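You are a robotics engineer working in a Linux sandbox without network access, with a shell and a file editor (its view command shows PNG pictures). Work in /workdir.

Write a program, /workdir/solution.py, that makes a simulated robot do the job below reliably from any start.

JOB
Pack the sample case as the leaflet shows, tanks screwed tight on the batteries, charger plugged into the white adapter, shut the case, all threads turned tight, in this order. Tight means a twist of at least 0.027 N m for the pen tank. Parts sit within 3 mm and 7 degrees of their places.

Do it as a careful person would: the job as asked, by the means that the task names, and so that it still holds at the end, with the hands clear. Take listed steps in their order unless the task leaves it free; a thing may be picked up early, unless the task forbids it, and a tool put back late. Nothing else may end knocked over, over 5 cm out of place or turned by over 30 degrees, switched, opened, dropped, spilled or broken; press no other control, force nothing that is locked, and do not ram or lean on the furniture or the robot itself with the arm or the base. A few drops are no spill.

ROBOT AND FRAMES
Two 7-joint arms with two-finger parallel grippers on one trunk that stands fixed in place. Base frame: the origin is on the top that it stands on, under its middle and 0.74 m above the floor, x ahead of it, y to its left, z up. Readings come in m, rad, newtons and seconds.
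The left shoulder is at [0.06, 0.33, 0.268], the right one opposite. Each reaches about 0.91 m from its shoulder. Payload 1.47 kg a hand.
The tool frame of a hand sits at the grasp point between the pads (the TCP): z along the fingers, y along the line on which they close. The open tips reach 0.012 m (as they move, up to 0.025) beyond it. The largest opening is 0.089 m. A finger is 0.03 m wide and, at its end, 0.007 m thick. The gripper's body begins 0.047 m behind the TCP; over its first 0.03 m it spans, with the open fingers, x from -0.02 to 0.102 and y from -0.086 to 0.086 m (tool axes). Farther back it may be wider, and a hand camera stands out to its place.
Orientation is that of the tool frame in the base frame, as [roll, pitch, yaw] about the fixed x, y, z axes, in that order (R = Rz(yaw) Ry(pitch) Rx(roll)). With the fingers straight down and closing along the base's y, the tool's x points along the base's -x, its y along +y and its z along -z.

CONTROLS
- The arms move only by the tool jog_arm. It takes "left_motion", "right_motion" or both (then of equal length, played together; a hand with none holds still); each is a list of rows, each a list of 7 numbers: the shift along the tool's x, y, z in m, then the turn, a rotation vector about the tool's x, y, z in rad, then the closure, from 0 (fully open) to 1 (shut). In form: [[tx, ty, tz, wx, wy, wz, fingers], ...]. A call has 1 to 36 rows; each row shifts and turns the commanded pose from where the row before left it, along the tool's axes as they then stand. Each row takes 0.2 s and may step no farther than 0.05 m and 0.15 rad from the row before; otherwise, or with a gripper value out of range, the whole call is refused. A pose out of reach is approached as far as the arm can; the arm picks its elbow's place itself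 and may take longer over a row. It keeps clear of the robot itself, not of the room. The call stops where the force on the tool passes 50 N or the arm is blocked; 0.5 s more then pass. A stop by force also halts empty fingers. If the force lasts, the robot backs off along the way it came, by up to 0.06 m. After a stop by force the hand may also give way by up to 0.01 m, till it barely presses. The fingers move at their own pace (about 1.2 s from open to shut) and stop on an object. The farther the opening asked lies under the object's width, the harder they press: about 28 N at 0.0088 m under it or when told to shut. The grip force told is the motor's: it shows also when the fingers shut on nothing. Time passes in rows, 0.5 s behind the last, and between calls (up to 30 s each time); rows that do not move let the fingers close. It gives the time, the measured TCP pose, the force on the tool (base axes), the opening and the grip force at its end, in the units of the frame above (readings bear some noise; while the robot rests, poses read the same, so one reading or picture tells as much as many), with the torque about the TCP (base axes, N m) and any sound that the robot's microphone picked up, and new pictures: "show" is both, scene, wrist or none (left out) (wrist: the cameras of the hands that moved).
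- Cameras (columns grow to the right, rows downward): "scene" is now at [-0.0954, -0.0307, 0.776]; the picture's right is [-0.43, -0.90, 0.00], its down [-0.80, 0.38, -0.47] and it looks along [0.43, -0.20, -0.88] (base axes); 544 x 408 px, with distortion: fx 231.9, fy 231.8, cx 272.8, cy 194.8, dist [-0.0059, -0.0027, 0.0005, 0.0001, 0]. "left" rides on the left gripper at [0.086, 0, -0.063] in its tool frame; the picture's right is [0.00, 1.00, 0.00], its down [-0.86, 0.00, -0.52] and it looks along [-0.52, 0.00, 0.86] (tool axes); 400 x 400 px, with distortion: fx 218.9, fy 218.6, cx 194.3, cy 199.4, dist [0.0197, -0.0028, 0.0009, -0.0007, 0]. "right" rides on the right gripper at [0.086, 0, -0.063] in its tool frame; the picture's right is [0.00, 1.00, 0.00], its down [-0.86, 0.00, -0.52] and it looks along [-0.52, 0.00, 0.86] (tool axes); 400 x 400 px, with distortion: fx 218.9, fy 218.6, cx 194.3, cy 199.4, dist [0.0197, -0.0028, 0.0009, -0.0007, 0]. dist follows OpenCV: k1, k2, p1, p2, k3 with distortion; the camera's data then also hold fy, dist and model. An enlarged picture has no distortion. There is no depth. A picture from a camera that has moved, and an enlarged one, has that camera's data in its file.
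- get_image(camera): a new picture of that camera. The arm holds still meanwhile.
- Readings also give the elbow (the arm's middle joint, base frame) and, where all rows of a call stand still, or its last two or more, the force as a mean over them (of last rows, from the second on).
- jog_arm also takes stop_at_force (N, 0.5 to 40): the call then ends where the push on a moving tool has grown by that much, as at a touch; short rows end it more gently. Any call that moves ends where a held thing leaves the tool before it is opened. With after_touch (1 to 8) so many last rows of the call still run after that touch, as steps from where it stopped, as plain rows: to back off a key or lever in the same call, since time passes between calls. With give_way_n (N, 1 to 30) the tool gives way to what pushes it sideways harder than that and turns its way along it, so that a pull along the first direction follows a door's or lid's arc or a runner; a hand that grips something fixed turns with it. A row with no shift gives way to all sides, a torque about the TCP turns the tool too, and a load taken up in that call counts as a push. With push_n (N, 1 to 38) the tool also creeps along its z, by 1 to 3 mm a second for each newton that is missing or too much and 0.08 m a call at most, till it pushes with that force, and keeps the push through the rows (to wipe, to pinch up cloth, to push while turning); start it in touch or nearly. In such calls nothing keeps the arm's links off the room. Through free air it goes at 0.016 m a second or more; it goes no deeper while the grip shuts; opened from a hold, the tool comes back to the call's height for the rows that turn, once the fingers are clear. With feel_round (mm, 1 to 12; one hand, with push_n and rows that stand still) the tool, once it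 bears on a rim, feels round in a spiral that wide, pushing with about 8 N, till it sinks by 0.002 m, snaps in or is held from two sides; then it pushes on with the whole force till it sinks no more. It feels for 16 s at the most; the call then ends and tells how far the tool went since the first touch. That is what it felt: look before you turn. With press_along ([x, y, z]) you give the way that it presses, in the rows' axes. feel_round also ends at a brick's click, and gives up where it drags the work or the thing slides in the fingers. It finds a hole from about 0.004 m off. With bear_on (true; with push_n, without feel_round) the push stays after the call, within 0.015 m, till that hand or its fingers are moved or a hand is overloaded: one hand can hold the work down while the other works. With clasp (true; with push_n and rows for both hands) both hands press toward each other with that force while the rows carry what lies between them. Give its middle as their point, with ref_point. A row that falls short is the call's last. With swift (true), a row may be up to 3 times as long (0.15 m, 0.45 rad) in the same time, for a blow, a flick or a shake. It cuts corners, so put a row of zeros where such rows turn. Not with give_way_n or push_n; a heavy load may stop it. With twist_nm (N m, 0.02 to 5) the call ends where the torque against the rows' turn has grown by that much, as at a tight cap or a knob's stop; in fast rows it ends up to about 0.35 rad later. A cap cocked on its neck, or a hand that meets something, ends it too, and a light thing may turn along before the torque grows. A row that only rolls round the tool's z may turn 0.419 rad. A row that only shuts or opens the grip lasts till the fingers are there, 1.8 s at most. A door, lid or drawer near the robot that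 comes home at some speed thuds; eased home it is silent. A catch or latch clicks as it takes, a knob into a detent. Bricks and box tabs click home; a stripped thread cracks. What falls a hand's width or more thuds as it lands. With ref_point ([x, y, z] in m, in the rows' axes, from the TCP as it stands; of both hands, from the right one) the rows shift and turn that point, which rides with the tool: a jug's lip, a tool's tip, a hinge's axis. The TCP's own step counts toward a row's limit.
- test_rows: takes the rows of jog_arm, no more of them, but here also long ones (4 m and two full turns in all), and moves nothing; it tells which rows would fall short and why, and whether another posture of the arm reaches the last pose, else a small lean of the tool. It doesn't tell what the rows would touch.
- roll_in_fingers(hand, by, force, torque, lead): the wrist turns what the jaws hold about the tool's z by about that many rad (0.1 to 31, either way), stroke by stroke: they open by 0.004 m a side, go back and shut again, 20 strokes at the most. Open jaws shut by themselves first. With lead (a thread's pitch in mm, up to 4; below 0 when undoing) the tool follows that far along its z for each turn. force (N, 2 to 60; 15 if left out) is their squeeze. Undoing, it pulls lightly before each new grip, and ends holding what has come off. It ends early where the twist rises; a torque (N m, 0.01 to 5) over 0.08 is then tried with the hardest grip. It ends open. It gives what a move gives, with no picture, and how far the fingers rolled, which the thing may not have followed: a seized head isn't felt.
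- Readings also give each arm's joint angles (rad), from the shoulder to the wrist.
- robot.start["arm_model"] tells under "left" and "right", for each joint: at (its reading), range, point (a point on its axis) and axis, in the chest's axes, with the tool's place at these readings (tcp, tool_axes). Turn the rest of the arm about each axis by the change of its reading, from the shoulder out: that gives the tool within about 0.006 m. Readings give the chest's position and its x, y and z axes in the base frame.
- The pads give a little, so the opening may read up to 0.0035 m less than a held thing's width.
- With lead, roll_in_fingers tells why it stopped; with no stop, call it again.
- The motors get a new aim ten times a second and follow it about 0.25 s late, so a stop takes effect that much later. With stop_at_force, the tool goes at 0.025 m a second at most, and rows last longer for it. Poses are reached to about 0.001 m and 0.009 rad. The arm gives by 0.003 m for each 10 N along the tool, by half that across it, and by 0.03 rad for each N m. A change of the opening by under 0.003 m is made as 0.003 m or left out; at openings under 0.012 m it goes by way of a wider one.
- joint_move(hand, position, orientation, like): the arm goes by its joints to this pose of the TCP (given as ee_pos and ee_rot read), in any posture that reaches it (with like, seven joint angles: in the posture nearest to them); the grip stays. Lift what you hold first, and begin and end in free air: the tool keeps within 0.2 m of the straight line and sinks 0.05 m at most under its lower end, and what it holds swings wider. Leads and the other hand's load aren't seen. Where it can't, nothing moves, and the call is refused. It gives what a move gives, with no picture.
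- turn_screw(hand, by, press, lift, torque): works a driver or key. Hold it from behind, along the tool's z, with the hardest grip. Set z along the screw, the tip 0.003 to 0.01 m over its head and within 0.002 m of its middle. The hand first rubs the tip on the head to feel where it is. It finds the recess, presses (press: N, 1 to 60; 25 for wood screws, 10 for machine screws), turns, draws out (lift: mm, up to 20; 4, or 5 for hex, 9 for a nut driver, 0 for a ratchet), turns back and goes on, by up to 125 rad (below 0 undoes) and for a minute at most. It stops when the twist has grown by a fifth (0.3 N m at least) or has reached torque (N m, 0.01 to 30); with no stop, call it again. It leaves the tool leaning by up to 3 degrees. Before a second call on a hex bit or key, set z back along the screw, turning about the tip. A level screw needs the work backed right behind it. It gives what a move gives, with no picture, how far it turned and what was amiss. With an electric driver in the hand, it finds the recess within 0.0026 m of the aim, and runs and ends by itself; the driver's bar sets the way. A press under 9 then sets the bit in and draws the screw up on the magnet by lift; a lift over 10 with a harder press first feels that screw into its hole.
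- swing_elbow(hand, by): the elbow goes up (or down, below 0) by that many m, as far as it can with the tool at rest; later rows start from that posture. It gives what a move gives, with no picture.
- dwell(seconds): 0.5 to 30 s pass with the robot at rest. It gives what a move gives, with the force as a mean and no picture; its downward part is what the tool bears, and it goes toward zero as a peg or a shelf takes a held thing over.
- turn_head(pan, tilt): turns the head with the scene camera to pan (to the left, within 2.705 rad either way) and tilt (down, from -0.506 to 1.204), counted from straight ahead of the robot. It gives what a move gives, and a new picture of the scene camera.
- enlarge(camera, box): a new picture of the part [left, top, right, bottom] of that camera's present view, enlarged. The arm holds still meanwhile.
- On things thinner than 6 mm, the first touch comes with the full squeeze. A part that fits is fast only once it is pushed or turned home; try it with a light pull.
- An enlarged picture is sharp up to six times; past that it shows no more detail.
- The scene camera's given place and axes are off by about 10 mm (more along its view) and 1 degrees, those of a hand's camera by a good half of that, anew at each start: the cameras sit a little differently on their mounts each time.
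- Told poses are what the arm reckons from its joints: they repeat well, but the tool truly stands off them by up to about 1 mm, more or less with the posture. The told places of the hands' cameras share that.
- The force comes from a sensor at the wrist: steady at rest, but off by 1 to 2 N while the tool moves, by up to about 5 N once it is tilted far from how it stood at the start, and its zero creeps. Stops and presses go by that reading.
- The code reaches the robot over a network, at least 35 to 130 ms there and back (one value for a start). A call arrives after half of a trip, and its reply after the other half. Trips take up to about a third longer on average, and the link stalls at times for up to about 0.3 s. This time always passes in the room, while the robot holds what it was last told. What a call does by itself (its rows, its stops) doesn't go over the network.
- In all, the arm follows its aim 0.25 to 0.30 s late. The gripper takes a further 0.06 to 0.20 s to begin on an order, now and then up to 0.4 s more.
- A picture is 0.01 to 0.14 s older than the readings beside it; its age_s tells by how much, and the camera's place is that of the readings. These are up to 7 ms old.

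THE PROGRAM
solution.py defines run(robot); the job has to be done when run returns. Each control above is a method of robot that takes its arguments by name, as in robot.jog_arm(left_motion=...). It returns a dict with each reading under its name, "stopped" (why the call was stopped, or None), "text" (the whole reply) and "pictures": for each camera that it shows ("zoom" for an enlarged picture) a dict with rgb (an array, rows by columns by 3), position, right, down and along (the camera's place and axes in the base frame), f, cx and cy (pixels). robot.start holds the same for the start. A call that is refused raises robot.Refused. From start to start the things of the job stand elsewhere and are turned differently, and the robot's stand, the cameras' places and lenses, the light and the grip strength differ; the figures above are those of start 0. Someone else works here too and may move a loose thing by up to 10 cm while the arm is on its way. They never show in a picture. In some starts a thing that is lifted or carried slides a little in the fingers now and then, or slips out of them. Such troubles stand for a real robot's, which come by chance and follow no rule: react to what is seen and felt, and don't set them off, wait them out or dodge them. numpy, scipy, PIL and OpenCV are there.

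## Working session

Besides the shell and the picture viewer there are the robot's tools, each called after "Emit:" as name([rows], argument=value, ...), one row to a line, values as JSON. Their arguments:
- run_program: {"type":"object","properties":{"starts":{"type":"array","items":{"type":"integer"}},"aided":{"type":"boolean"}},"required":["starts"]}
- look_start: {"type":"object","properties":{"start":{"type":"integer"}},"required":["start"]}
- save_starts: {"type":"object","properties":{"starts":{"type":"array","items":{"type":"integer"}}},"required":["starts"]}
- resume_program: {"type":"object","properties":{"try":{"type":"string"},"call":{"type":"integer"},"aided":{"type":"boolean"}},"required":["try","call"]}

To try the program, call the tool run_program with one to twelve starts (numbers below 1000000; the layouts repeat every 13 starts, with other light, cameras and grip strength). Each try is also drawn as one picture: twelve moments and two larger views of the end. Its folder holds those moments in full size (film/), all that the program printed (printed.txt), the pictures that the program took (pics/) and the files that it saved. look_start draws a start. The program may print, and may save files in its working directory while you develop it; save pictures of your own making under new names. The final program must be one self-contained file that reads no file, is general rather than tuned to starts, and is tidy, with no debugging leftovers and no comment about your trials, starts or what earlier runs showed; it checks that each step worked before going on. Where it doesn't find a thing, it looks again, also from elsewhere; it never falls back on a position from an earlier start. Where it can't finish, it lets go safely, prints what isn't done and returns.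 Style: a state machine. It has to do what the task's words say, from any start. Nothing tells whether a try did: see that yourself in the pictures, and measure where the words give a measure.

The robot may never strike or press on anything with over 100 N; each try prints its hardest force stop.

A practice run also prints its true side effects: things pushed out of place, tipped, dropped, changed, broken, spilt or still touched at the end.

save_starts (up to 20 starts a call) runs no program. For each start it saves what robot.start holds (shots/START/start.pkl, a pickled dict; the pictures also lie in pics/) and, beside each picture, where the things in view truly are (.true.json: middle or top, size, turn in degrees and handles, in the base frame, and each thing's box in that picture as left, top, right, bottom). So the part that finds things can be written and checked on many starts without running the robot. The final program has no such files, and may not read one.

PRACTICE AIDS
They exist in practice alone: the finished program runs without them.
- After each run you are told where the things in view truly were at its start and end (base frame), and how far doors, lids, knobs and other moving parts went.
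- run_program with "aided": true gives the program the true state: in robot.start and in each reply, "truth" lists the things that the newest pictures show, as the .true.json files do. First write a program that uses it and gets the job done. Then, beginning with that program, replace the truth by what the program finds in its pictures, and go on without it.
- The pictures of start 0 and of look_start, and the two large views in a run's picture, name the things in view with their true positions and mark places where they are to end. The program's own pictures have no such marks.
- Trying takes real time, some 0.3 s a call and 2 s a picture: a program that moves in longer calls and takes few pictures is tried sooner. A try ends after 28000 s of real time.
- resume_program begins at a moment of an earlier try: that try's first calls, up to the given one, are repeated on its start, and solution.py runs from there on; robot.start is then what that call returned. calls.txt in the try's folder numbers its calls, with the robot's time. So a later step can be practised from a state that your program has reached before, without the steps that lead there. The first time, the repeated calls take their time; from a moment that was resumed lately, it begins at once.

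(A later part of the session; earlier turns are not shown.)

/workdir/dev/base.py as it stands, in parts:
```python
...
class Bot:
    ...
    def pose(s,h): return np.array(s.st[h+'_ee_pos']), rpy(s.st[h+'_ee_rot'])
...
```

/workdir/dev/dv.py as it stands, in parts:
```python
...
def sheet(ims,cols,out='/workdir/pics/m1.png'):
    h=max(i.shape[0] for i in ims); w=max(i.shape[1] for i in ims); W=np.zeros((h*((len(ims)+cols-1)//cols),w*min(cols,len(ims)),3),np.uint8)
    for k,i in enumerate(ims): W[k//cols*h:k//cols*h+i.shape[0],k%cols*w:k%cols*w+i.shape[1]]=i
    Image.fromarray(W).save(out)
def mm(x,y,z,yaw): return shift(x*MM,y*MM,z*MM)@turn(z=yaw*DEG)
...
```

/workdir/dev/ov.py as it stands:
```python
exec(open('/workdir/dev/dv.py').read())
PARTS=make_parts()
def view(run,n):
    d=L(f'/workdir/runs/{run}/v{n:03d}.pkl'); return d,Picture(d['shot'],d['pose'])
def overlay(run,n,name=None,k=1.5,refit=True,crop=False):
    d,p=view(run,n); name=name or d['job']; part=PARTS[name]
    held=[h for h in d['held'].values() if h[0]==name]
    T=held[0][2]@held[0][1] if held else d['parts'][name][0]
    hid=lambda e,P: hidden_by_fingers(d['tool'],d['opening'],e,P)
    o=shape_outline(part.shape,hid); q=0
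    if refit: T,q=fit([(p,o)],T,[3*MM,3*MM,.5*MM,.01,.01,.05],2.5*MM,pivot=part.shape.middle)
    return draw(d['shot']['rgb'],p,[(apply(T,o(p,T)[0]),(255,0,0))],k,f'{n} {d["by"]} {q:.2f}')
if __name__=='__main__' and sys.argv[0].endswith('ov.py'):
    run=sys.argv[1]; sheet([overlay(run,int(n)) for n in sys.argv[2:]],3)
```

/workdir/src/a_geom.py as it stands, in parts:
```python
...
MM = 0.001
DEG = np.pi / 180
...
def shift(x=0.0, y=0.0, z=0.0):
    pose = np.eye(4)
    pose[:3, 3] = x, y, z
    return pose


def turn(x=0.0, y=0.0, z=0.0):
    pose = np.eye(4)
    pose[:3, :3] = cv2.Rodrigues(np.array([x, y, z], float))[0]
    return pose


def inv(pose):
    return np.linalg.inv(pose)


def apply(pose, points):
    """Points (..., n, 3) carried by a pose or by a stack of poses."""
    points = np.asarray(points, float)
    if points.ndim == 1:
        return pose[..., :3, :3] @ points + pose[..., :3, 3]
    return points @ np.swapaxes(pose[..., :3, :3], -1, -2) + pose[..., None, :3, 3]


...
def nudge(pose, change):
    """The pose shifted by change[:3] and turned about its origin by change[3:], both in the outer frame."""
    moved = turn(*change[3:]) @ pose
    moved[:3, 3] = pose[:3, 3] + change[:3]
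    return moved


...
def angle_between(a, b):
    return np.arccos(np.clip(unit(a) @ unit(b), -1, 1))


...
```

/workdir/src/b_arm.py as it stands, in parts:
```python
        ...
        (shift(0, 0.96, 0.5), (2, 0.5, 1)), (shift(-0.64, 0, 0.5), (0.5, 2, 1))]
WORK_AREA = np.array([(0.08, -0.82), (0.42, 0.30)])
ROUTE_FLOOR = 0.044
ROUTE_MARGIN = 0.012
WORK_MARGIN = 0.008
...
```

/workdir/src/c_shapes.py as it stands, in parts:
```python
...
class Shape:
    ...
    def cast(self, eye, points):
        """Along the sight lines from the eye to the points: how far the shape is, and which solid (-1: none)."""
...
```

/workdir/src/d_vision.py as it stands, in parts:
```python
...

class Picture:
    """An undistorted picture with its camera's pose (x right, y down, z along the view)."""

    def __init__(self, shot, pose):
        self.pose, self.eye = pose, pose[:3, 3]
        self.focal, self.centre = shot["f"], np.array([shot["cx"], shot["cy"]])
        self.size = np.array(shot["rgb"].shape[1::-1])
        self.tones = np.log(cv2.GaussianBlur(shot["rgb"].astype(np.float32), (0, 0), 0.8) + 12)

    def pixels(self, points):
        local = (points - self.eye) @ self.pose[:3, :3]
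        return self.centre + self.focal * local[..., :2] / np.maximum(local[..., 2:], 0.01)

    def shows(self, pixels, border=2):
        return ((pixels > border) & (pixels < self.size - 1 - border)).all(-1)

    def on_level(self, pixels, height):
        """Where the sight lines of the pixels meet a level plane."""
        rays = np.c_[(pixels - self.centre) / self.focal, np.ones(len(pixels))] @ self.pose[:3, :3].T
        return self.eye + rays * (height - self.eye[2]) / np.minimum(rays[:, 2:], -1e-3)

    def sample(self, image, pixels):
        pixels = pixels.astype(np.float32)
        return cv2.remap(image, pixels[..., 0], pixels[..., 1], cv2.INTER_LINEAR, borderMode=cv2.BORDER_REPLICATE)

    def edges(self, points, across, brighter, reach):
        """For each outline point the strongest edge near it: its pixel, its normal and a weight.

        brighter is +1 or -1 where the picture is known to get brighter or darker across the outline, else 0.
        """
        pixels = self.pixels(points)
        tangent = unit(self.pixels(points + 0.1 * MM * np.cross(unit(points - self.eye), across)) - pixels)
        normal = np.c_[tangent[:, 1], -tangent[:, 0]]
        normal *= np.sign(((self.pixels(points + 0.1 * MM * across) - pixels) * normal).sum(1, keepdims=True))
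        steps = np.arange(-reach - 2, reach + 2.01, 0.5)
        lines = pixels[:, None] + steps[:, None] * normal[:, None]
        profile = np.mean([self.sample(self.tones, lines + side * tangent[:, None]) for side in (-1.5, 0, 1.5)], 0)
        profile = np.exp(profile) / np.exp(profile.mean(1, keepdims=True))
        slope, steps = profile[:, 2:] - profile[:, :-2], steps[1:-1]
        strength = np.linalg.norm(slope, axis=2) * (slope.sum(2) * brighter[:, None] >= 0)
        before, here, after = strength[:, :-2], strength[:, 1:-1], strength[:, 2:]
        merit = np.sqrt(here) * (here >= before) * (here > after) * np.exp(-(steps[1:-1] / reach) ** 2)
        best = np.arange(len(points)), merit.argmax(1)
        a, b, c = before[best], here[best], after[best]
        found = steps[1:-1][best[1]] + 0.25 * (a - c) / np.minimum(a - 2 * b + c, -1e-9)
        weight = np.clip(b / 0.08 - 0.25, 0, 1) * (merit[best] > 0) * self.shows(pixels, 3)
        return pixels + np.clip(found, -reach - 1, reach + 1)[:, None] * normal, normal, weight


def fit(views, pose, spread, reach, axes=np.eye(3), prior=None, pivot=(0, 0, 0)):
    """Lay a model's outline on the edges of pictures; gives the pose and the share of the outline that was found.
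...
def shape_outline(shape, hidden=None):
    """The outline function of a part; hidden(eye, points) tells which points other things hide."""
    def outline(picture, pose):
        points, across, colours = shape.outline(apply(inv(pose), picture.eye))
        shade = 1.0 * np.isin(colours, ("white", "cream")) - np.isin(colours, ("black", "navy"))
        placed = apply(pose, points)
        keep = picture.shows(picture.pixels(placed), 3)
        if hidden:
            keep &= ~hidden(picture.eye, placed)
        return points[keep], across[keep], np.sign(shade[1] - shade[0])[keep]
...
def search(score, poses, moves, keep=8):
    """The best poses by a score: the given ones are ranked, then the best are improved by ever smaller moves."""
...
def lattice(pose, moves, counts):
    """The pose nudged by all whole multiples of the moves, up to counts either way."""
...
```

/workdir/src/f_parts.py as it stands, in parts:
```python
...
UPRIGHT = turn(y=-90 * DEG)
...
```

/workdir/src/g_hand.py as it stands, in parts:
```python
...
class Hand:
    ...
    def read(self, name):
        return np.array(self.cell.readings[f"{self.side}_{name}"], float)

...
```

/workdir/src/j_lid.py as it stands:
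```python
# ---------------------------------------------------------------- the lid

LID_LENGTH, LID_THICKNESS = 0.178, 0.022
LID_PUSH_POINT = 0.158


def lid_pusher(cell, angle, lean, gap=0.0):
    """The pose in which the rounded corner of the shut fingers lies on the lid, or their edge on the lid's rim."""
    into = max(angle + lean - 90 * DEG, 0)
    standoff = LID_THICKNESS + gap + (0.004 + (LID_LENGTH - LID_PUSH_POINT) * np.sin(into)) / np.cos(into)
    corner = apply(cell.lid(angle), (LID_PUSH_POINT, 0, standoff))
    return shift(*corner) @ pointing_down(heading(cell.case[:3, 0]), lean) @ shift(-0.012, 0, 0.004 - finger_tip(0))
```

Emit:
run_program(starts=[13,15,22], aided=true)

```text
start 13: the program ran to its end; ended at 77 s after 95 calls; force stops 0; side effects: none; picture: runs/019_start13/film.png
truly, at the start (base frame, m): sample case middle [0.294, -0.224, 0.013], turned 75.0 degrees; tobacco sample bottle middle [0.182, -0.625, 0.02], turned -67.0 degrees; vanilla sample bottle middle [0.202, -0.671, 0.02], turned -67.0 degrees; cherry sample bottle middle [0.162, -0.579, 0.02], turned -67.0 degrees; white mains adapter middle [0.178, -0.044, 0.02], turned 93.0 degrees; car adapter middle [0.168, 0.054, 0.02], turned -177.0 degrees; spare coil middle [0.236, 0.034, 0.02], turned 93.0 degrees; spare coil middle [0.234, 0.074, 0.02], turned 93.0 degrees; spare coil middle [0.232, 0.114, 0.02], turned 93.0 degrees; seal tin middle [0.321, 0.093, 0.014], turned 93.0 degrees; pen tank middle [0.372, -0.016, 0.02], turned -177.0 degrees; pen tank middle [0.322, -0.018, 0.02], turned -177.0 degrees; plug-in charger middle [0.252, -0.04, 0.02], turned 93.0 degrees; parts board middle [0.264, 0.035, 0.009], turned 93.0 degrees; sample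 case lid middle [0.179, -0.194, 0.113], turned to 98.0 degrees (shut 0.0, open 100.0)
truly, at the end (base frame, m): sample case middle [0.295, -0.224, 0.013], turned 75.0 degrees; white pen battery middle [0.31, -0.514, 0.02], turned -157.0 degrees; purple pen battery middle [0.264, -0.534, 0.02], turned -157.0 degrees; white mains adapter middle [0.178, -0.044, 0.02], turned 93.0 degrees; car adapter middle [0.168, 0.054, 0.02], turned -177.0 degrees; spare coil middle [0.236, 0.034, 0.02], turned 93.0 degrees; spare coil middle [0.234, 0.074, 0.02], turned 93.0 degrees; spare coil middle [0.232, 0.114, 0.02], turned 93.0 degrees; seal tin middle [0.321, 0.093, 0.014], turned 93.0 degrees; pen tank middle [0.372, -0.016, 0.02], turned -177.0 degrees; pen tank middle [0.322, -0.018, 0.02], turned -177.0 degrees; plug-in charger middle [0.252, -0.04, 0.02], turned 93.0 degrees; sample case lid middle [0.295, -0.225, 0.044], turned to -0.0 degrees (shut 0.0, open 100.0); parts board middle [0.264, 0.035, 0.009], turned 93.0 degrees; parts board middle [0.226, -0.584, 0.009], turned 113.0 degrees
truly, parts that move: sample case lid turns from 0 (shut) to 100 (open) degrees: 98 at the start, -0 to 98 on the way, -0 at the end
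    fit v001 calibrate [ 6.35 -2.14 -3.92] [-0.12 -0.07 -0.26] 1.00
    fit v003 calibrate [ 6.05 -2.14 -3.45] [-0.14 -0.28 -0.26] 0.98
    fit v004 calibrate [-3.34  5.1  -5.25] [ 0.11 -0.14  0.32] 1.00
    fit v006 calibrate [-3.44  5.11 -5.08] [ 0.02 -0.06  0.16] 0.99
    fit v025 measure_case [ 0.53 -0.2   0.53] [-0.04  0.1  -0.08] 1.00
[{'name': 'sample case', 'centre': [0.294, -0.224, 0.013], 'size': [0.25, 0.176, 0.026], 'yaw': 75.0, 'tilt': 0, 'foot_top_z': [0.0, 0.026]}, {'name': 'sample case lid', 'centre': [0.179, -0.194, 0.113], 'handles': [[0.176, -0.193, 0.206]], 'moves': 'turns', 'axis': [-0.26, -0.97, 0.0], 'pivot': [0.208, -0.202, 0.026], 'now': 98.0, 'shut_open': [0.0, 100.0]}]
lean 20 [np.float64(1.6)]
96 [-1.54  0.73  1.4 ]
84 [-1.1  -0.91 -0.1 ]
72 [-0.14 -0.66 -0.5 ]
60 [-0.51 -0.03 -0.2 ]
48 [-0.54  0.06  0.4 ]
36 [-0.17 -0.15 -0.  ]
24 [-0.32  0.02 -0.1 ]
12 [-0.19 -0.05 -0.3 ]
    [83] heard: click
0.008 8.8 [-0.19 -0.05  0.2 ]
0.004 4.4 [-0.36 -0.2  -0.1 ]
0.002 2.1 [-0.12 -0.34 -0.2 ]
0.001 1.1 [-0.19 -0.05 -0.1 ]
0 0.4 [0.04 0.63 0.3 ]
-0.001 0.4 [-1.02 -0.48  2.9 ]
-0.002 0.3 [-2.37 -1.25  6.1 ]
-0.003 0.3 [-3.65 -1.9   9.59]
-0.004 0.3 [-3.6  -2.1   9.49]
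-0.005 0.3 [-4.78 -2.72 12.99]
-0.006 0.2 [-5.97 -3.35 16.29]

start 15: the program ran to its end; ended at 77 s after 94 calls; force stops 0; side effects: none; picture: runs/019_start15/film.png
truly, at the start (base frame, m): sample case middle [0.277, -0.225, 0.013], turned 58.0 degrees; white pen battery middle [0.4, -0.577, 0.02], turned 165.0 degrees; purple pen battery middle [0.352, -0.564, 0.02], turned 165.0 degrees; tobacco sample bottle middle [0.231, -0.585, 0.02], turned -105.0 degrees; menthol sample bottle middle [0.257, -0.488, 0.02], turned -105.0 degrees; cherry sample bottle middle [0.244, -0.537, 0.02], turned -105.0 degrees; white mains adapter middle [0.141, 0.022, 0.02], turned 84.0 degrees; car adapter middle [0.147, 0.121, 0.02], turned 174.0 degrees; spare coil middle [0.211, 0.091, 0.02], turned 84.0 degrees; spare coil middle [0.215, 0.13, 0.02], turned 84.0 degrees; spare coil middle [0.219, 0.17, 0.02], turned 84.0 degrees; seal tin middle [0.304, 0.136, 0.014], turned 84.0 degrees; pen tank middle [0.337, 0.021, 0.02], turned 174.0 degrees; pen tank middle [0.287, 0.026, 0.02], turned 174.0 degrees; plug-in charger middle [0.215, 0.015, 0.02], turned 84.0 degrees; sample case lid middle [0.177, -0.163, 0.113], turned to 97.3 degrees (shut 0.0, open 100.0)
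truly, at the end (base frame, m): sample case middle [0.277, -0.225, 0.013], turned 58.0 degrees; white pen battery middle [0.4, -0.577, 0.02], turned 165.0 degrees; purple pen battery middle [0.352, -0.564, 0.02], turned 165.0 degrees; tobacco sample bottle middle [0.231, -0.585, 0.02], turned -105.0 degrees; menthol sample bottle middle [0.257, -0.488, 0.02], turned -105.0 degrees; vanilla sample bottle middle [0.218, -0.633, 0.02], turned -105.0 degrees; cherry sample bottle middle [0.244, -0.537, 0.02], turned -105.0 degrees; white mains adapter middle [0.141, 0.022, 0.02], turned 84.0 degrees; car adapter middle [0.147, 0.121, 0.02], turned 174.0 degrees; spare coil middle [0.211, 0.091, 0.02], turned 84.0 degrees; spare coil middle [0.215, 0.13, 0.02], turned 84.0 degrees; spare coil middle [0.219, 0.17, 0.02], turned 84.0 degrees; seal tin middle [0.304, 0.136, 0.014], turned 84.0 degrees; pen tank middle [0.337, 0.021, 0.02], turned 174.0 degrees; pen tank middle [0.287, 0.026, 0.02], turned 174.0 degrees; plug-in charger middle [0.215, 0.015, 0.02], turned 84.0 degrees
truly, parts that move: sample case lid turns from 0 (shut) to 100 (open) degrees: 97.3 at the start, -0 to 97.3 on the way, -0 at the end
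    fit v001 calibrate [ 0.94  3.82 -1.91] [-0.48 -0.17 -0.05] 1.00
    fit v003 calibrate [ 0.83  3.83 -1.68] [-0.59 -0.41 -0.1 ] 0.98
    fit v004 calibrate [-1.67 -2.27  3.33] [-0.1   0.06  0.57] 1.00
    fit v006 calibrate [-2.2  -2.21  4.18] [-0.07 -0.21  0.66] 0.91
    fit v025 measure_case [-0.07  0.18 -0.01] [ 0.04 -0.05 -0.05] 1.00
[{'name': 'sample case', 'centre': [0.277, -0.225, 0.013], 'size': [0.25, 0.176, 0.026], 'yaw': 58.0, 'tilt': 0, 'foot_top_z': [0.0, 0.026]}, {'name': 'sample case lid', 'centre': [0.177, -0.163, 0.113], 'handles': [[0.175, -0.162, 0.207]], 'moves': 'turns', 'axis': [-0.53, -0.85, 0.0], 'pivot': [0.202, -0.178, 0.026], 'now': 97.3, 'shut_open': [0.0, 100.0]}]
lean 20 [np.float64(1.1), np.float64(1.4)]
96 [-1.53 -0.95  0.5 ]
84 [-1.07 -0.55  1.2 ]
72 [-0.9  -0.45  0.2 ]
60 [-0.81 -0.03  0.2 ]
48 [-0.61 -0.15  0.2 ]
36 [-0.21 -0.6   0.4 ]
24 [ 0.28 -0.06  0.3 ]
12 [ 0.02 -0.22  0.2 ]
    [82] heard: click
0.008 8.4 [ 0.28 -0.06  0.2 ]
0.004 4.4 [ 0.36 -0.01  0.3 ]
0.002 2.2 [ 0.33 -0.15  0.4 ]
0.001 2.4 [ 0.19 -0.12  0.4 ]
0 0.8 [ 0.36 -0.01  0.3 ]
-0.001 0.7 [-0.5 -0.9  3.5]
-0.002 0.6 [-1.63 -1.72  6.9 ]
-0.003 0.6 [-2.66 -2.72 10.5 ]
-0.004 0.5 [-3.79 -3.54 13.8 ]
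-0.005 0.5 [-4.7  -4.34 17.01]
-0.006 0.5 [-4.73 -4.48 17.11]

start 22: the program ran to its end; ended at 73 s after 94 calls; force stops 0; side effects: none; picture: runs/019_start22/film.png
truly, at the start (base frame, m): sample case middle [0.301, -0.258, 0.013], turned 77.0 degrees; white pen battery middle [0.329, -0.518, 0.02], turned -156.0 degrees; purple pen battery middle [0.283, -0.538, 0.02], turned -156.0 degrees; tobacco sample bottle middle [0.203, -0.631, 0.02], turned -66.0 degrees; menthol sample bottle middle [0.162, -0.54, 0.02], turned -66.0 degrees; vanilla sample bottle middle [0.224, -0.676, 0.02], turned -66.0 degrees; cherry sample bottle middle [0.182, -0.585, 0.02], turned -66.0 degrees; white mains adapter middle [0.136, 0.028, 0.02], turned 82.0 degrees; car adapter middle [0.144, 0.127, 0.02], turned 172.0 degrees; spare coil middle [0.208, 0.094, 0.02], turned 82.0 degrees; spare coil middle [0.213, 0.133, 0.02], turned 82.0 degrees; spare coil middle [0.218, 0.173, 0.02], turned 82.0 degrees; seal tin middle [0.302, 0.137, 0.014], turned 82.0 degrees; pen tank middle [0.332, 0.02, 0.02], turned 172.0 degrees; pen tank middle [0.282, 0.027, 0.02], turned 172.0 degrees; plug-in charger middle [0.21, 0.018, 0.02], turned 82.0 degrees
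truly, at the end (base frame, m): sample case middle [0.301, -0.258, 0.013], turned 77.0 degrees; white pen battery middle [0.329, -0.518, 0.02], turned -156.0 degrees; purple pen battery middle [0.283, -0.538, 0.02], turned -156.0 degrees; white mains adapter middle [0.136, 0.028, 0.02], turned 82.0 degrees; car adapter middle [0.144, 0.127, 0.02], turned 172.0 degrees; spare coil middle [0.208, 0.094, 0.02], turned 82.0 degrees; spare coil middle [0.213, 0.133, 0.02], turned 82.0 degrees; spare coil middle [0.218, 0.173, 0.02], turned 82.0 degrees; seal tin middle [0.302, 0.137, 0.014], turned 82.0 degrees; pen tank middle [0.332, 0.02, 0.02], turned 172.0 degrees; pen tank middle [0.282, 0.027, 0.02], turned 172.0 degrees; plug-in charger middle [0.21, 0.018, 0.02], turned 82.0 degrees; sample case lid middle [0.302, -0.258, 0.044], turned to -0.0 degrees (shut 0.0, open 100.0); parts board middle [0.235, 0.09, 0.009], turned 82.0 degrees; parts board middle [0.246, -0.589, 0.009], turned 114.0 degrees
truly, parts that move: sample case lid turns from 0 (shut) to 100 (open) degrees: -0 at the start, -0 to -0 on the way, -0 at the end
    fit v001 calibrate [-0.83  0.23 -0.12] [-0.19 -0.2  -0.39] 0.96
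    fit v003 calibrate [-0.49  0.23 -0.61] [-0.33 -0.21 -0.56] 0.98
    fit v004 calibrate [ 0.39 -0.21  0.76] [0.13 0.14 0.14] 0.99
    fit v006 calibrate [ 0.01 -0.17  1.32] [0.1  0.22 0.06] 0.96
    fit v025 measure_case [-0.12 -0.08  0.2 ] [-0.04 -0.13  0.04] 1.00
[{'name': 'sample case', 'centre': [0.301, -0.258, 0.013], 'size': [0.25, 0.176, 0.026], 'yaw': 77.0, 'tilt': 0, 'foot_top_z': [0.0, 0.026]}]
lean 20 []
lean 30 [np.float64(1.4), np.float64(1.5)]
96 [-0.19 -0.05 -0.1 ]
84 [-0.05  0.19  0.2 ]
72 [-0.67  0.25  0.6 ]
60 [-0.76  1.05  0.3 ]
48 [-0.36  0.22  0.2 ]
36 [-0.26  0.25  0.  ]
24 [-0.17  0.27  0.3 ]
12 [-0.14  0.17  0.  ]
    [83] heard: click
0.008 8.1 [-0.09  0.39  0.2 ]
0.004 3.8 [0.01 0.41 0.  ]
0.002 1.3 [0.06 0.63 0.2 ]
0.001 0.6 [-0.16  0.68  0.7 ]
0 0.5 [ 0.39 -0.32  2.8 ]
-0.001 0.5 [-1.93 -0.05  6.6 ]
-0.002 0.4 [-1.5  -0.97  9.5 ]
-0.003 0.4 [-2.46 -1.2  12.71]
-0.004 0.3 [-3.5  -1.55 16.01]
-0.005 0.3 [-4.47 -1.78 19.21]
```

```bash
cd /workdir
cat > /tmp/a.py <<'E'
exec(open('/workdir/dev/ov.py').read())
ims=[]
for r in ('019_start13','019_start15','019_start22'):
    for n in (7,8,9,10,11,12,13,14,17,18,19,20,21,22,24,25):
        d,p=view(r,n); ims.append(cv2.resize(d['shot']['rgb'],(200,200),interpolation=cv2.INTER_AREA))
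sheet(ims,8)
E
python3 /tmp/a.py
```

```text
(no output)
```

View /workdir/pics/m1.png

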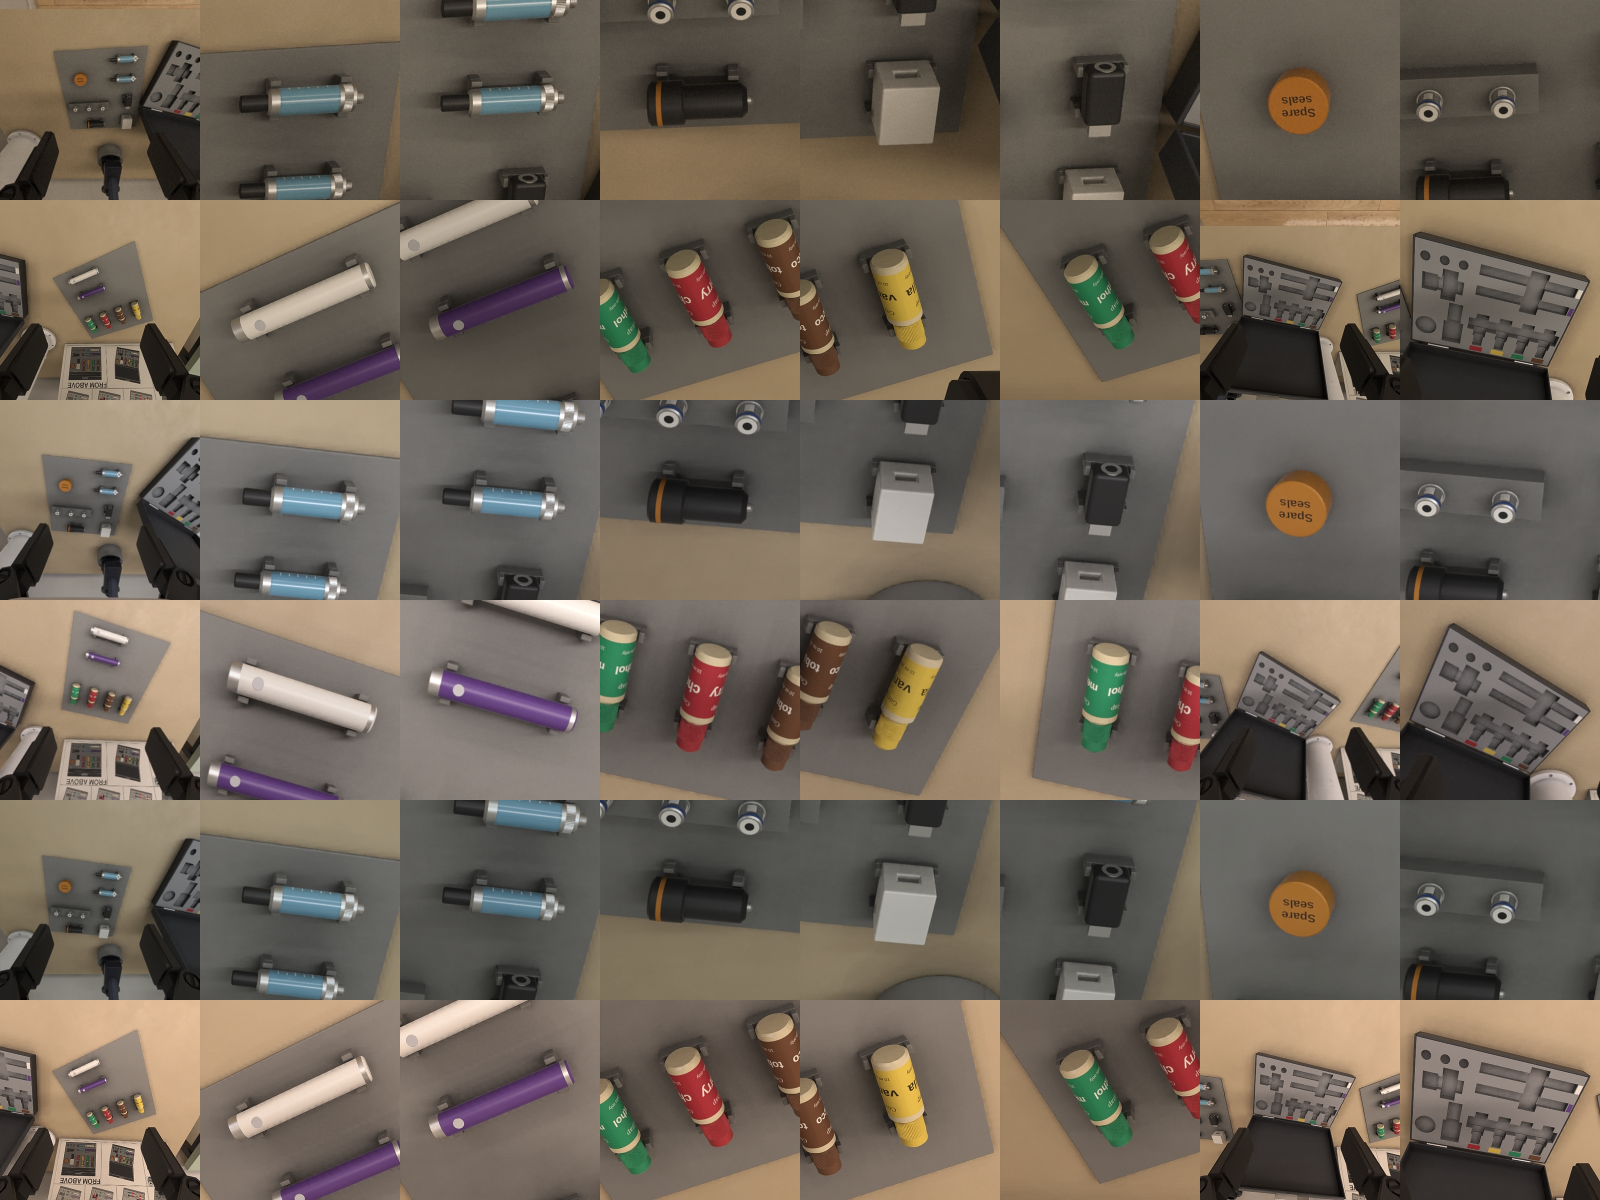

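```bash
cd /workdir; cat > dev/col.py <<'E'
exec(open('/workdir/dev/ov.py').read())
import collections
def grey_of(p):
    g=np.stack(np.meshgrid(np.arange(.1,.42,.004),np.arange(-.8,.3,.004),[0.]),-1).reshape(-1,3); px=p.pixels(g); px=px[p.shows(px,40)]
    t=p.sample(cv2.blur(p.tones,(3,3)),px[None])[0]; l=t.mean(1); t=t[(l>np.percentile(l,80)-1.0)]
    y=t[:,0]-t[:,2]; a,b=np.percentile(y,(5,15)); return np.median(t[(y>=a)&(y<=b)],0), np.median(t[y>np.percentile(y,70)],0)
B=np.array([[1,1,1],[1,-1,0],[0,1,-1]])/np.array([[3],[1],[1]])
if sys.argv[0].endswith('col.py'):
  S=collections.defaultdict(list)
  for r in sys.argv[1:]:
    G={}
    for f in sorted(glob.glob(f'/workdir/runs/{r}/v*.pkl')):
        n=int(f[-7:-4]); d,p=view(r,n)
        if d['by'] in('run','survey') and d['shot']['f']<300 and d['side'] not in G: G[d['side']],tb=grey_of(p); print(r,d['side'],np.exp(G[d['side']])-12,'table',B@(tb-G[d['side']]))
        if d['job'] in PARTS and d['side'] in G and d['shot']['f']>300 and d['by'] in('run','pick') and not d['held']:
            part=PARTS[d['job']]; T=d['parts'][d['job']][0]; o=shape_outline(part.shape); T,q=fit([(p,o)],T,[3*MM,3*MM,.5*MM,.01,.01,.05],2.5*MM,pivot=part.shape.middle)
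            uv=np.stack(np.meshgrid(np.arange(4,396,3.),np.arange(4,396,3.)),-1).reshape(-1,2); P=apply(inv(T),p.on_level(uv,0)); _,k=part.shape.cast(apply(inv(T),p.eye),P)
            t=(p.sample(p.tones,uv[None])[0]-G[d['side']])@B.T
            for c in set(part.shape.colours[k]): S[c,d['job'].split()[-1 if d['job'][-1] not in '123' else 0]].append(t[part.shape.colours[k]==c])
  for k in sorted(S):
    a=np.concatenate([x[np.linspace(0,len(x)-1,300).astype(int)] for x in S[k]]); m=np.array([np.median(x,0) for x in S[k]])
    print(('%s %s'%k).ljust(18),len(m),'med',np.median(a,0).round(2),'p15',np.percentile(a,15,0).round(2),'p85',np.percentile(a,85,0).round(2),'sd of med',m.std(0).round(2))
E
python3 dev/col.py 019_start13 019_start15 019_start22 014_start3 015_start7
```

```text
019_start13 left [91.7483 86.2113 79.1946] table [0.0869 0.1223 0.2072]
019_start13 right [111.1442 103.3392  92.7829] table [0.1127 0.0923 0.1727]
019_start15 left [106.0043 105.4748 107.7928] table [0.0713 0.1223 0.2087]
019_start15 right [132.4706 124.0498 118.7361] table [0.089  0.0855 0.1746]
019_start22 left [80.4059 80.9868 79.4684] table [0.2267 0.112  0.1827]
019_start22 right [137.7984 124.5145 113.7379] table [0.0983 0.0907 0.1738]
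014_start3 left [83.3521 80.0422 78.323 ] table [0.2174 0.1094 0.1804]
014_start3 right [113.6976 104.4708 102.3919] table [0.2033 0.0934 0.1753]
015_start7 left [83.4884 86.0143 88.6484] table [0.0611 0.1197 0.2119]
015_start7 right [132.0767 132.6871 129.232 ] table [0.1091 0.0956 0.1797]Traceback (most recent call last):
  File "/workdir/dev/col.py", line 20, in <module>
    for k in sorted(S):
             ~~~~~~^^^
TypeError: '<' not supported between instances of 'NoneType' and 'numpy.str_'
```

```bash
cd /workdir; sed -i 's/for k in sorted(S):/for k in sorted(S,key=str):/' dev/col.py; python3 dev/col.py 019_start13 019_start15 019_start22 014_start3 015_start7 | tail -n +11
```

```text
black coil         17 med [-0.66  0.02  0.02] p15 [-0.87  0.01 -0.01] p85 [-0.23  0.03  0.05] sd of med [0.12 0.01 0.02]
metal coil         17 med [0.18 0.02 0.04] p15 [-0.26  0.    0.01] p85 [0.5  0.03 0.06] sd of med [0.1  0.01 0.01]
navy coil          17 med [-0.46 -0.14 -0.28] p15 [-0.78 -0.28 -0.44] p85 [-0.17 -0.03 -0.09] sd of med [0.23 0.07 0.08]
outside coil       17 med [-0.15  0.01  0.04] p15 [-0.4   0.    0.01] p85 [0.03 0.02 0.05] sd of med [0.1  0.01 0.02]
None coil          4 med [0.08 0.   0.02] p15 [-0.51 -0.    0.  ] p85 [0.26 0.03 0.05] sd of med [0.29 0.01 0.02]
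black adapter      6 med [-0.75  0.02  0.02] p15 [-0.98  0.   -0.  ] p85 [-0.55  0.04  0.05] sd of med [0.07 0.01 0.01]
black charger      11 med [-0.62  0.01  0.02] p15 [-0.86  0.    0.  ] p85 [-0.45  0.03  0.04] sd of med [0.08 0.   0.01]
black tank         13 med [-0.74  0.02  0.02] p15 [-0.97  0.   -0.  ] p85 [-0.41  0.04  0.05] sd of med [0.14 0.01 0.01]
blue tank          13 med [ 0.18 -0.27 -0.1 ] p15 [-0.01 -0.31 -0.12] p85 [ 0.34 -0.18 -0.07] sd of med [0.11 0.03 0.01]
brown bottle       4 med [-0.57  0.29  0.22] p15 [-0.73  0.2   0.15] p85 [-0.42  0.32  0.25] sd of med [0.06 0.01 0.01]
cream bottle       18 med [0.06 0.05 0.16] p15 [-0.14  0.04  0.14] p85 [0.29 0.06 0.18] sd of med [0.09 0.   0.01]
green bottle       4 med [-0.42 -0.79  0.3 ] p15 [-0.53 -0.9   0.23] p85 [-0.27 -0.42  0.31] sd of med [0.04 0.02 0.01]
metal adapter      5 med [0.03 0.01 0.03] p15 [-0.22  0.    0.01] p85 [0.42 0.03 0.06] sd of med [0.14 0.01 0.01]
metal battery      12 med [0.03 0.01 0.  ] p15 [-0.27 -0.01 -0.04] p85 [0.41 0.03 0.03] sd of med [0.15 0.   0.01]
metal charger      11 med [0.03 0.01 0.03] p15 [-0.21 -0.    0.02] p85 [0.48 0.02 0.04] sd of med [0.23 0.01 0.01]
metal tank         13 med [0.22 0.02 0.04] p15 [-0.13 -0.    0.01] p85 [0.59 0.03 0.07] sd of med [0.13 0.01 0.01]
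orange adapter     6 med [-0.19  0.38  0.66] p15 [-0.41  0.33  0.5 ] p85 [-0.07  0.4   0.73] sd of med [0.08 0.   0.02]
orange tin         8 med [-0.17  0.38  0.65] p15 [-0.47  0.32  0.44] p85 [0.03 0.4  0.73] sd of med [0.14 0.02 0.07]
outside adapter    10 med [-0.08  0.02  0.05] p15 [-0.33  0.01  0.03] p85 [0.12 0.11 0.2 ] sd of med [0.1  0.01 0.01]
outside battery    12 med [-0.23  0.    0.  ] p15 [-0.45 -0.   -0.01] p85 [0.03 0.02 0.01] sd of med [0.13 0.   0.  ]
outside bottle     18 med [-0.23  0.01  0.01] p15 [-0.54 -0.    0.  ] p85 [0.02 0.09 0.17] sd of med [0.12 0.   0.01]
outside charger    11 med [-0.    0.02  0.04] p15 [-0.28  0.01  0.03] p85 [0.14 0.03 0.06] sd of med [0.06 0.   0.01]
outside tank       13 med [-0.04  0.01  0.04] p15 [-0.32  0.01  0.02] p85 [0.2  0.09 0.16] sd of med [0.12 0.   0.01]
outside tin        8 med [-0.08  0.02  0.05] p15 [-0.24  0.01  0.03] p85 [0.09 0.04 0.06] sd of med [0.13 0.   0.01]
purple battery     8 med [-0.46  0.27 -0.54] p15 [-0.68  0.18 -0.61] p85 [-0.2   0.31 -0.39] sd of med [0.13 0.01 0.02]
red bottle         6 med [-0.49  0.88 -0.09] p15 [-0.68  0.58 -0.13] p85 [-0.34  0.98 -0.02] sd of med [0.09 0.04 0.01]
white adapter      4 med [0.37 0.02 0.05] p15 [-0.08  0.02  0.02] p85 [0.53 0.03 0.06] sd of med [0.21 0.01 0.01]
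white battery      4 med [0.46 0.01 0.01] p15 [ 0.27 -0.   -0.  ] p85 [0.53 0.01 0.02] sd of med [0.03 0.   0.  ]
white charger      10 med [0.38 0.02 0.05] p15 [0.19 0.01 0.03] p85 [0.46 0.03 0.06] sd of med [0.06 0.   0.01]
yellow bottle      4 med [0.01 0.12 0.72] p15 [-0.3   0.11  0.61] p85 [0.15 0.13 0.75] sd of med [0.08 0.   0.01]
```

```bash
cd /workdir; python3 - <<'E'
import re
s=open('src/d_vision.py').read()
s=s.replace('''class Picture:
    """An undistorted picture with its camera's pose (x right, y down, z along the view)."""

    def __init__(self, shot, pose):
        self.pose, self.eye = pose, pose[:3, 3]
''','''# Colours against the boards' grey, as logarithms: brightness, red over green, green over blue.
PALETTE = {"red": (-0.5, 0.88, -0.09), "yellow": (0, 0.12, 0.72), "green": (-0.4, -0.79, 0.3), "brown": (-0.6, 0.29, 0.22),
           "purple": (-0.45, 0.27, -0.54), "blue": (0.1, -0.28, -0.13), "orange": (-0.2, 0.37, 0.62)}
# Colours told by their contrast with what lies beside them: the step in brightness, and their tint.
SHADES = {"white": (0.3, 0, 0), "cream": (0.3, 0.05, 0.16), "black": (-0.35, 0, 0)}


class Picture:
    """An undistorted picture with its camera's pose (x right, y down, z along the view)."""

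    def __init__(self, shot, pose, grey=0.0):
        self.pose, self.eye, self.maps = pose, pose[:3, 3], {}
''')
s=s.replace('''(0, 0), 0.8) + 12)
''','''(0, 0), 0.8) + 12) - np.float32(grey)
''')
s=s.replace('''    def edges(self''','''    def grey(self):
        """The tone of the boards and the foam: of all that is not dark in the work area, the less yellow part."""
        pixels = self.pixels(work_grid(4 * MM, 0.0))
        tones = self.sample(self.tones, pixels[None, self.shows(pixels, 40)])[0]
        tones = tones[tones.mean(1) > np.percentile(tones.mean(1), 80) - 0.8]
        yellow = tones[:, 0] - tones[:, 2]
        return np.median(tones[yellow < np.percentile(yellow, 10) + 0.12], 0)

    def likeness(self, colour):
        """A map of how well each pixel agrees with a colour; a step of 1 is a clear border."""
        if colour not in self.maps:
            light, tint = self.tones.mean(2), -np.diff(self.tones) @ np.complex64([1, 1j])
            if colour in SHADES:
                step, *wanted = SHADES[colour]
                self.maps[colour] = light / step - np.abs(tint - complex(*wanted)) / 0.2
            else:
                brightness, *wanted = PALETTE[colour]
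                ratio = tint / complex(*wanted)
                self.maps[colour] = (np.clip((np.abs(ratio) - 0.4) / 0.25, 0, 1)
                                     * np.exp(-(np.angle(ratio) / 0.25) ** 2 - ((light - brightness) / 0.9) ** 2))
        return self.maps[colour]

    def edges(self''')
s+='''def colour_score(picture, shape, eye, width, hidden=None):
    """A score of poses: how far the shape's colours, as seen from an eye in its frame, begin and end where they should."""
    points, across, _ = shape.outline(eye, 1.5 * width)
    pairs = np.array([points - width * across, points + width * across])
    colours = shape.colours[shape.cast(eye, pairs.reshape(-1, 3))[1]].reshape(2, -1)
    usable = (colours[0] != colours[1]) & ~(hidden(pairs[0]) | hidden(pairs[1]) if hidden else False)
    groups = [(colour, np.concatenate([pairs[:, usable & (colours[0] == colour)], pairs[::-1, usable & (colours[1] == colour)]], 1))
              for colour in (*PALETTE, *SHADES)]
    groups = [(colour, samples) for colour, samples in groups if samples.size]
    weights = np.sqrt([samples.size for _, samples in groups])

    def score(poses):
        total = np.zeros(len(poses))
        for (colour, samples), weight in zip(groups, weights):
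            inside, outside = (picture.sample(picture.likeness(colour), picture.pixels(apply(poses, side))) for side in samples)
            total += weight / weights.sum() * np.clip(inside - outside, -1, 1).mean(1)
        return total
    return score


def work_grid(spacing, height):
    """Points all over the part of the table where things may lie."""
    (x0, y0), (x1, y1) = TABLE_AREA
    return np.stack(np.meshgrid(np.arange(x0, x1, spacing), np.arange(y0, y1, spacing), height), -1).reshape(-1, 3)


'''
s=s.replace("~(hidden(pairs[0]) | hidden(pairs[1]) if hidden else False)","(~(hidden(pairs[0]) | hidden(pairs[1])) if hidden else True)")
open('src/d_vision.py','w').write(s)
s=open('src/b_arm.py').read()
s=s.replace("WORK_AREA = np.array([(0.08, -0.82), (0.42, 0.30)])\n","WORK_AREA = np.array([(0.08, -0.82), (0.42, 0.30)])\nTABLE_AREA = np.array([(0.08, -0.88), (0.48, 0.38)])\n")
open('src/b_arm.py','w').write(s)
E
cat > dev/f1.py <<'E'
exec(open('/workdir/dev/ov.py').read())
MAIN={'tank':'blue','car':'black','charger':'black','adapter':'white','tin':'orange','coil':'white'}
def coarse(p,part,keep=6):
    key=part.name.split()[0]; colour=MAIN.get(key,key); up=key in('tin','coil'); base=UPRIGHT if up else np.eye(4)
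    base=base@shift(*-part.shape.middle); h=0.02 if key!='tin' else .014
    g=work_grid(3*MM,h); px=p.pixels(g); ok=p.shows(px,8); g=g[ok]; px=px[ok]
    m=p.likeness(colour).astype(np.float32); dog=cv2.GaussianBlur(m,(0,0),2)-cv2.GaussianBlur(m,(0,0),12)
    v=p.sample(dog,p.pixels(g+(0,0,.007))[None,:32000])[0]; g=g[np.argsort(-v)[:1200]]
    turns=np.array([turn(z=a*DEG)@base for a in ([0] if up else range(0,360,12))]); poses=np.repeat(turns[None],len(g),0); poses[...,:3,3]+=g[:,None]; poses=poses.reshape(-1,4,4)
    sc=colour_score(p,part.shape,apply(inv(base),(0,0,.3)),2.2*MM if up else 3*MM)
    val=np.concatenate([sc(poses[k:k+4000]) for k in range(0,len(poses),4000)]); out=[]
    while len(out)<keep and val.max()>-1:
        k=val.argmax(); T=poses[k]; mid=apply(poses,part.shape.middle); near=np.linalg.norm(mid-mid[k],axis=1)<.02; val0=val[k]; val=np.where(near,-2,val); best=None
        for flip in ([0] if up else [0,np.pi]):
            T1=nudge(T@shift(*part.shape.middle),np.r_[0,0,0,0,0,flip])
            s2=colour_score(p,part.shape,apply(inv(T1@shift(*-part.shape.middle)),p.eye),2*MM); mv=np.eye(6)[[0,1,5]]*[[2*MM],[2*MM],[5*DEG]]
            P,V=search(lambda X: s2(X@shift(*-part.shape.middle)),lattice(T1,mv,(4,4,2)),mv,2)
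            if best is None or V[0]>best[0]: best=(V[0],P[0]@shift(*-part.shape.middle),val0)
        out.append(best)
    return sorted(out,key=lambda x:-x[0])
for r in sys.argv[1:]:
    fs=[view(r,int(f[-7:-4])) for f in sorted(glob.glob(f'/workdir/runs/{r}/v*.pkl'))]; W=[(d,p) for d,p in fs if d['by'] in('run','survey') and d['shot']['f']<300][:2]; tr=fs[-1][0]['parts'] if '019' in r else fs[8][0]['parts']
    for d,p in W:
        g=p.grey(); p=Picture(d['shot'],d['pose'],g); t0=time.time()
        for n,part in PARTS.items():
            if tr[n][0] is None or (tr[n][0][1,3]<-.3)!=(d['side']=='right') or n in('tank 2','coil 2','coil 3'): continue
            same=[tr[k][0] for k in tr if PARTS[k].shape is part.shape and tr[k][0] is not None]; o=''
            for v,T,v0 in coarse(p,part)[:5]:
                e=min((np.linalg.norm(apply(T,part.shape.middle)-apply(S,part.shape.middle)),angle_between(T[:3,0],S[:3,0])/DEG) for S in same)
                o+=' %.2f/%.2f'%(v,v0)+('(%.1f,%.0f)'%(e[0]*1000,e[1]) if e[0]<.012 else '')
            print(n.ljust(15),o)
        print(r,'%.1f s'%(time.time()-t0))
E
python3 dev/f1.py 019_start13 019_start22
```

```text
tank 1           0.84/0.78(0.7,0) 0.82/0.76(0.0,1) 0.45/0.26(7.1,174) 0.37/0.31 0.36/0.37
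car adapter      0.49/0.56(3.2,12) 0.26/0.62 0.25/0.54 0.25/0.55 0.25/0.55
adapter          0.98/1.00(2.1,178) 0.46/0.64 0.45/0.56 0.44/0.70 0.42/0.67
charger          0.71/0.75(3.5,14) 0.56/0.61 0.46/0.61 0.46/0.61 0.45/0.61
tin              0.86/0.82(1.1,0) 0.61/0.04(3.8,0) 0.11/0.08 0.08/0.03 0.02/0.03
coil 1           1.00/0.55 1.00/0.41 0.76/0.43 0.68/0.56 0.57/0.75
019_start13 1.0 s
white battery    0.94/0.82(1.6,0) 0.74/0.70 0.71/0.66 0.63/0.59 0.59/0.60
purple battery   0.88/0.64(0.7,0) 0.62/0.42 0.49/0.39(11.4,180) 0.05/0.06 0.00/0.00
red bottle       0.80/0.67(0.7,0) 0.58/0.53 0.39/0.22 0.17/0.19 0.15/0.21
yellow bottle    0.87/0.70(0.7,0) 0.61/0.56 0.52/0.24 0.45/0.37 0.39/0.33
green bottle     0.75/0.65(1.6,0) 0.56/0.52 0.49/0.23 0.46/0.35 0.36/0.32
brown bottle     0.82/0.70(0.7,0) 0.58/0.59 0.29/0.26 0.26/0.27 0.23/0.25
019_start13 2.5 s
tank 1           0.81/0.71(0.5,1) 0.81/0.84(0.5,1) 0.42/0.28(8.6,179) 0.33/0.30 0.28/0.27
car adapter      0.30/0.60 0.29/0.55 0.28/0.51 0.26/0.55 0.26/0.65
adapter          0.98/0.96(2.2,1) 0.55/0.67 0.51/0.72 0.49/0.64 0.41/0.68
charger          0.59/0.67(3.2,14) 0.56/0.57 0.55/0.62 0.49/0.58 0.43/0.64
tin              0.83/0.67(1.5,0) 0.19/0.06(6.3,0) 0.08/0.02 0.08/0.07 0.03/0.01
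coil 1           1.00/0.51 1.00/0.51 0.90/0.65 0.53/0.47 0.49/0.54
019_start22 1.0 s
white battery    0.93/0.78(1.5,179) 0.82/0.83 0.72/0.67 0.64/0.66 0.63/0.59
purple battery   0.87/0.61(2.7,179) 0.63/0.46 0.51/0.33(8.7,180) 0.48/0.31 0.05/0.06
red bottle       0.81/0.64(2.2,0) 0.57/0.49 0.48/0.23 0.22/0.22 0.17/0.20
yellow bottle    0.90/0.72(1.8,1) 0.65/0.60 0.48/0.24 0.45/0.37 0.38/0.34
green bottle     0.76/0.66(1.8,0) 0.56/0.53 0.49/0.35 0.46/0.36 0.38/0.36
brown bottle     0.83/0.65(2.1,0) 0.60/0.59 0.57/0.24 0.36/0.28 0.23/0.24
019_start22 2.2 s
```

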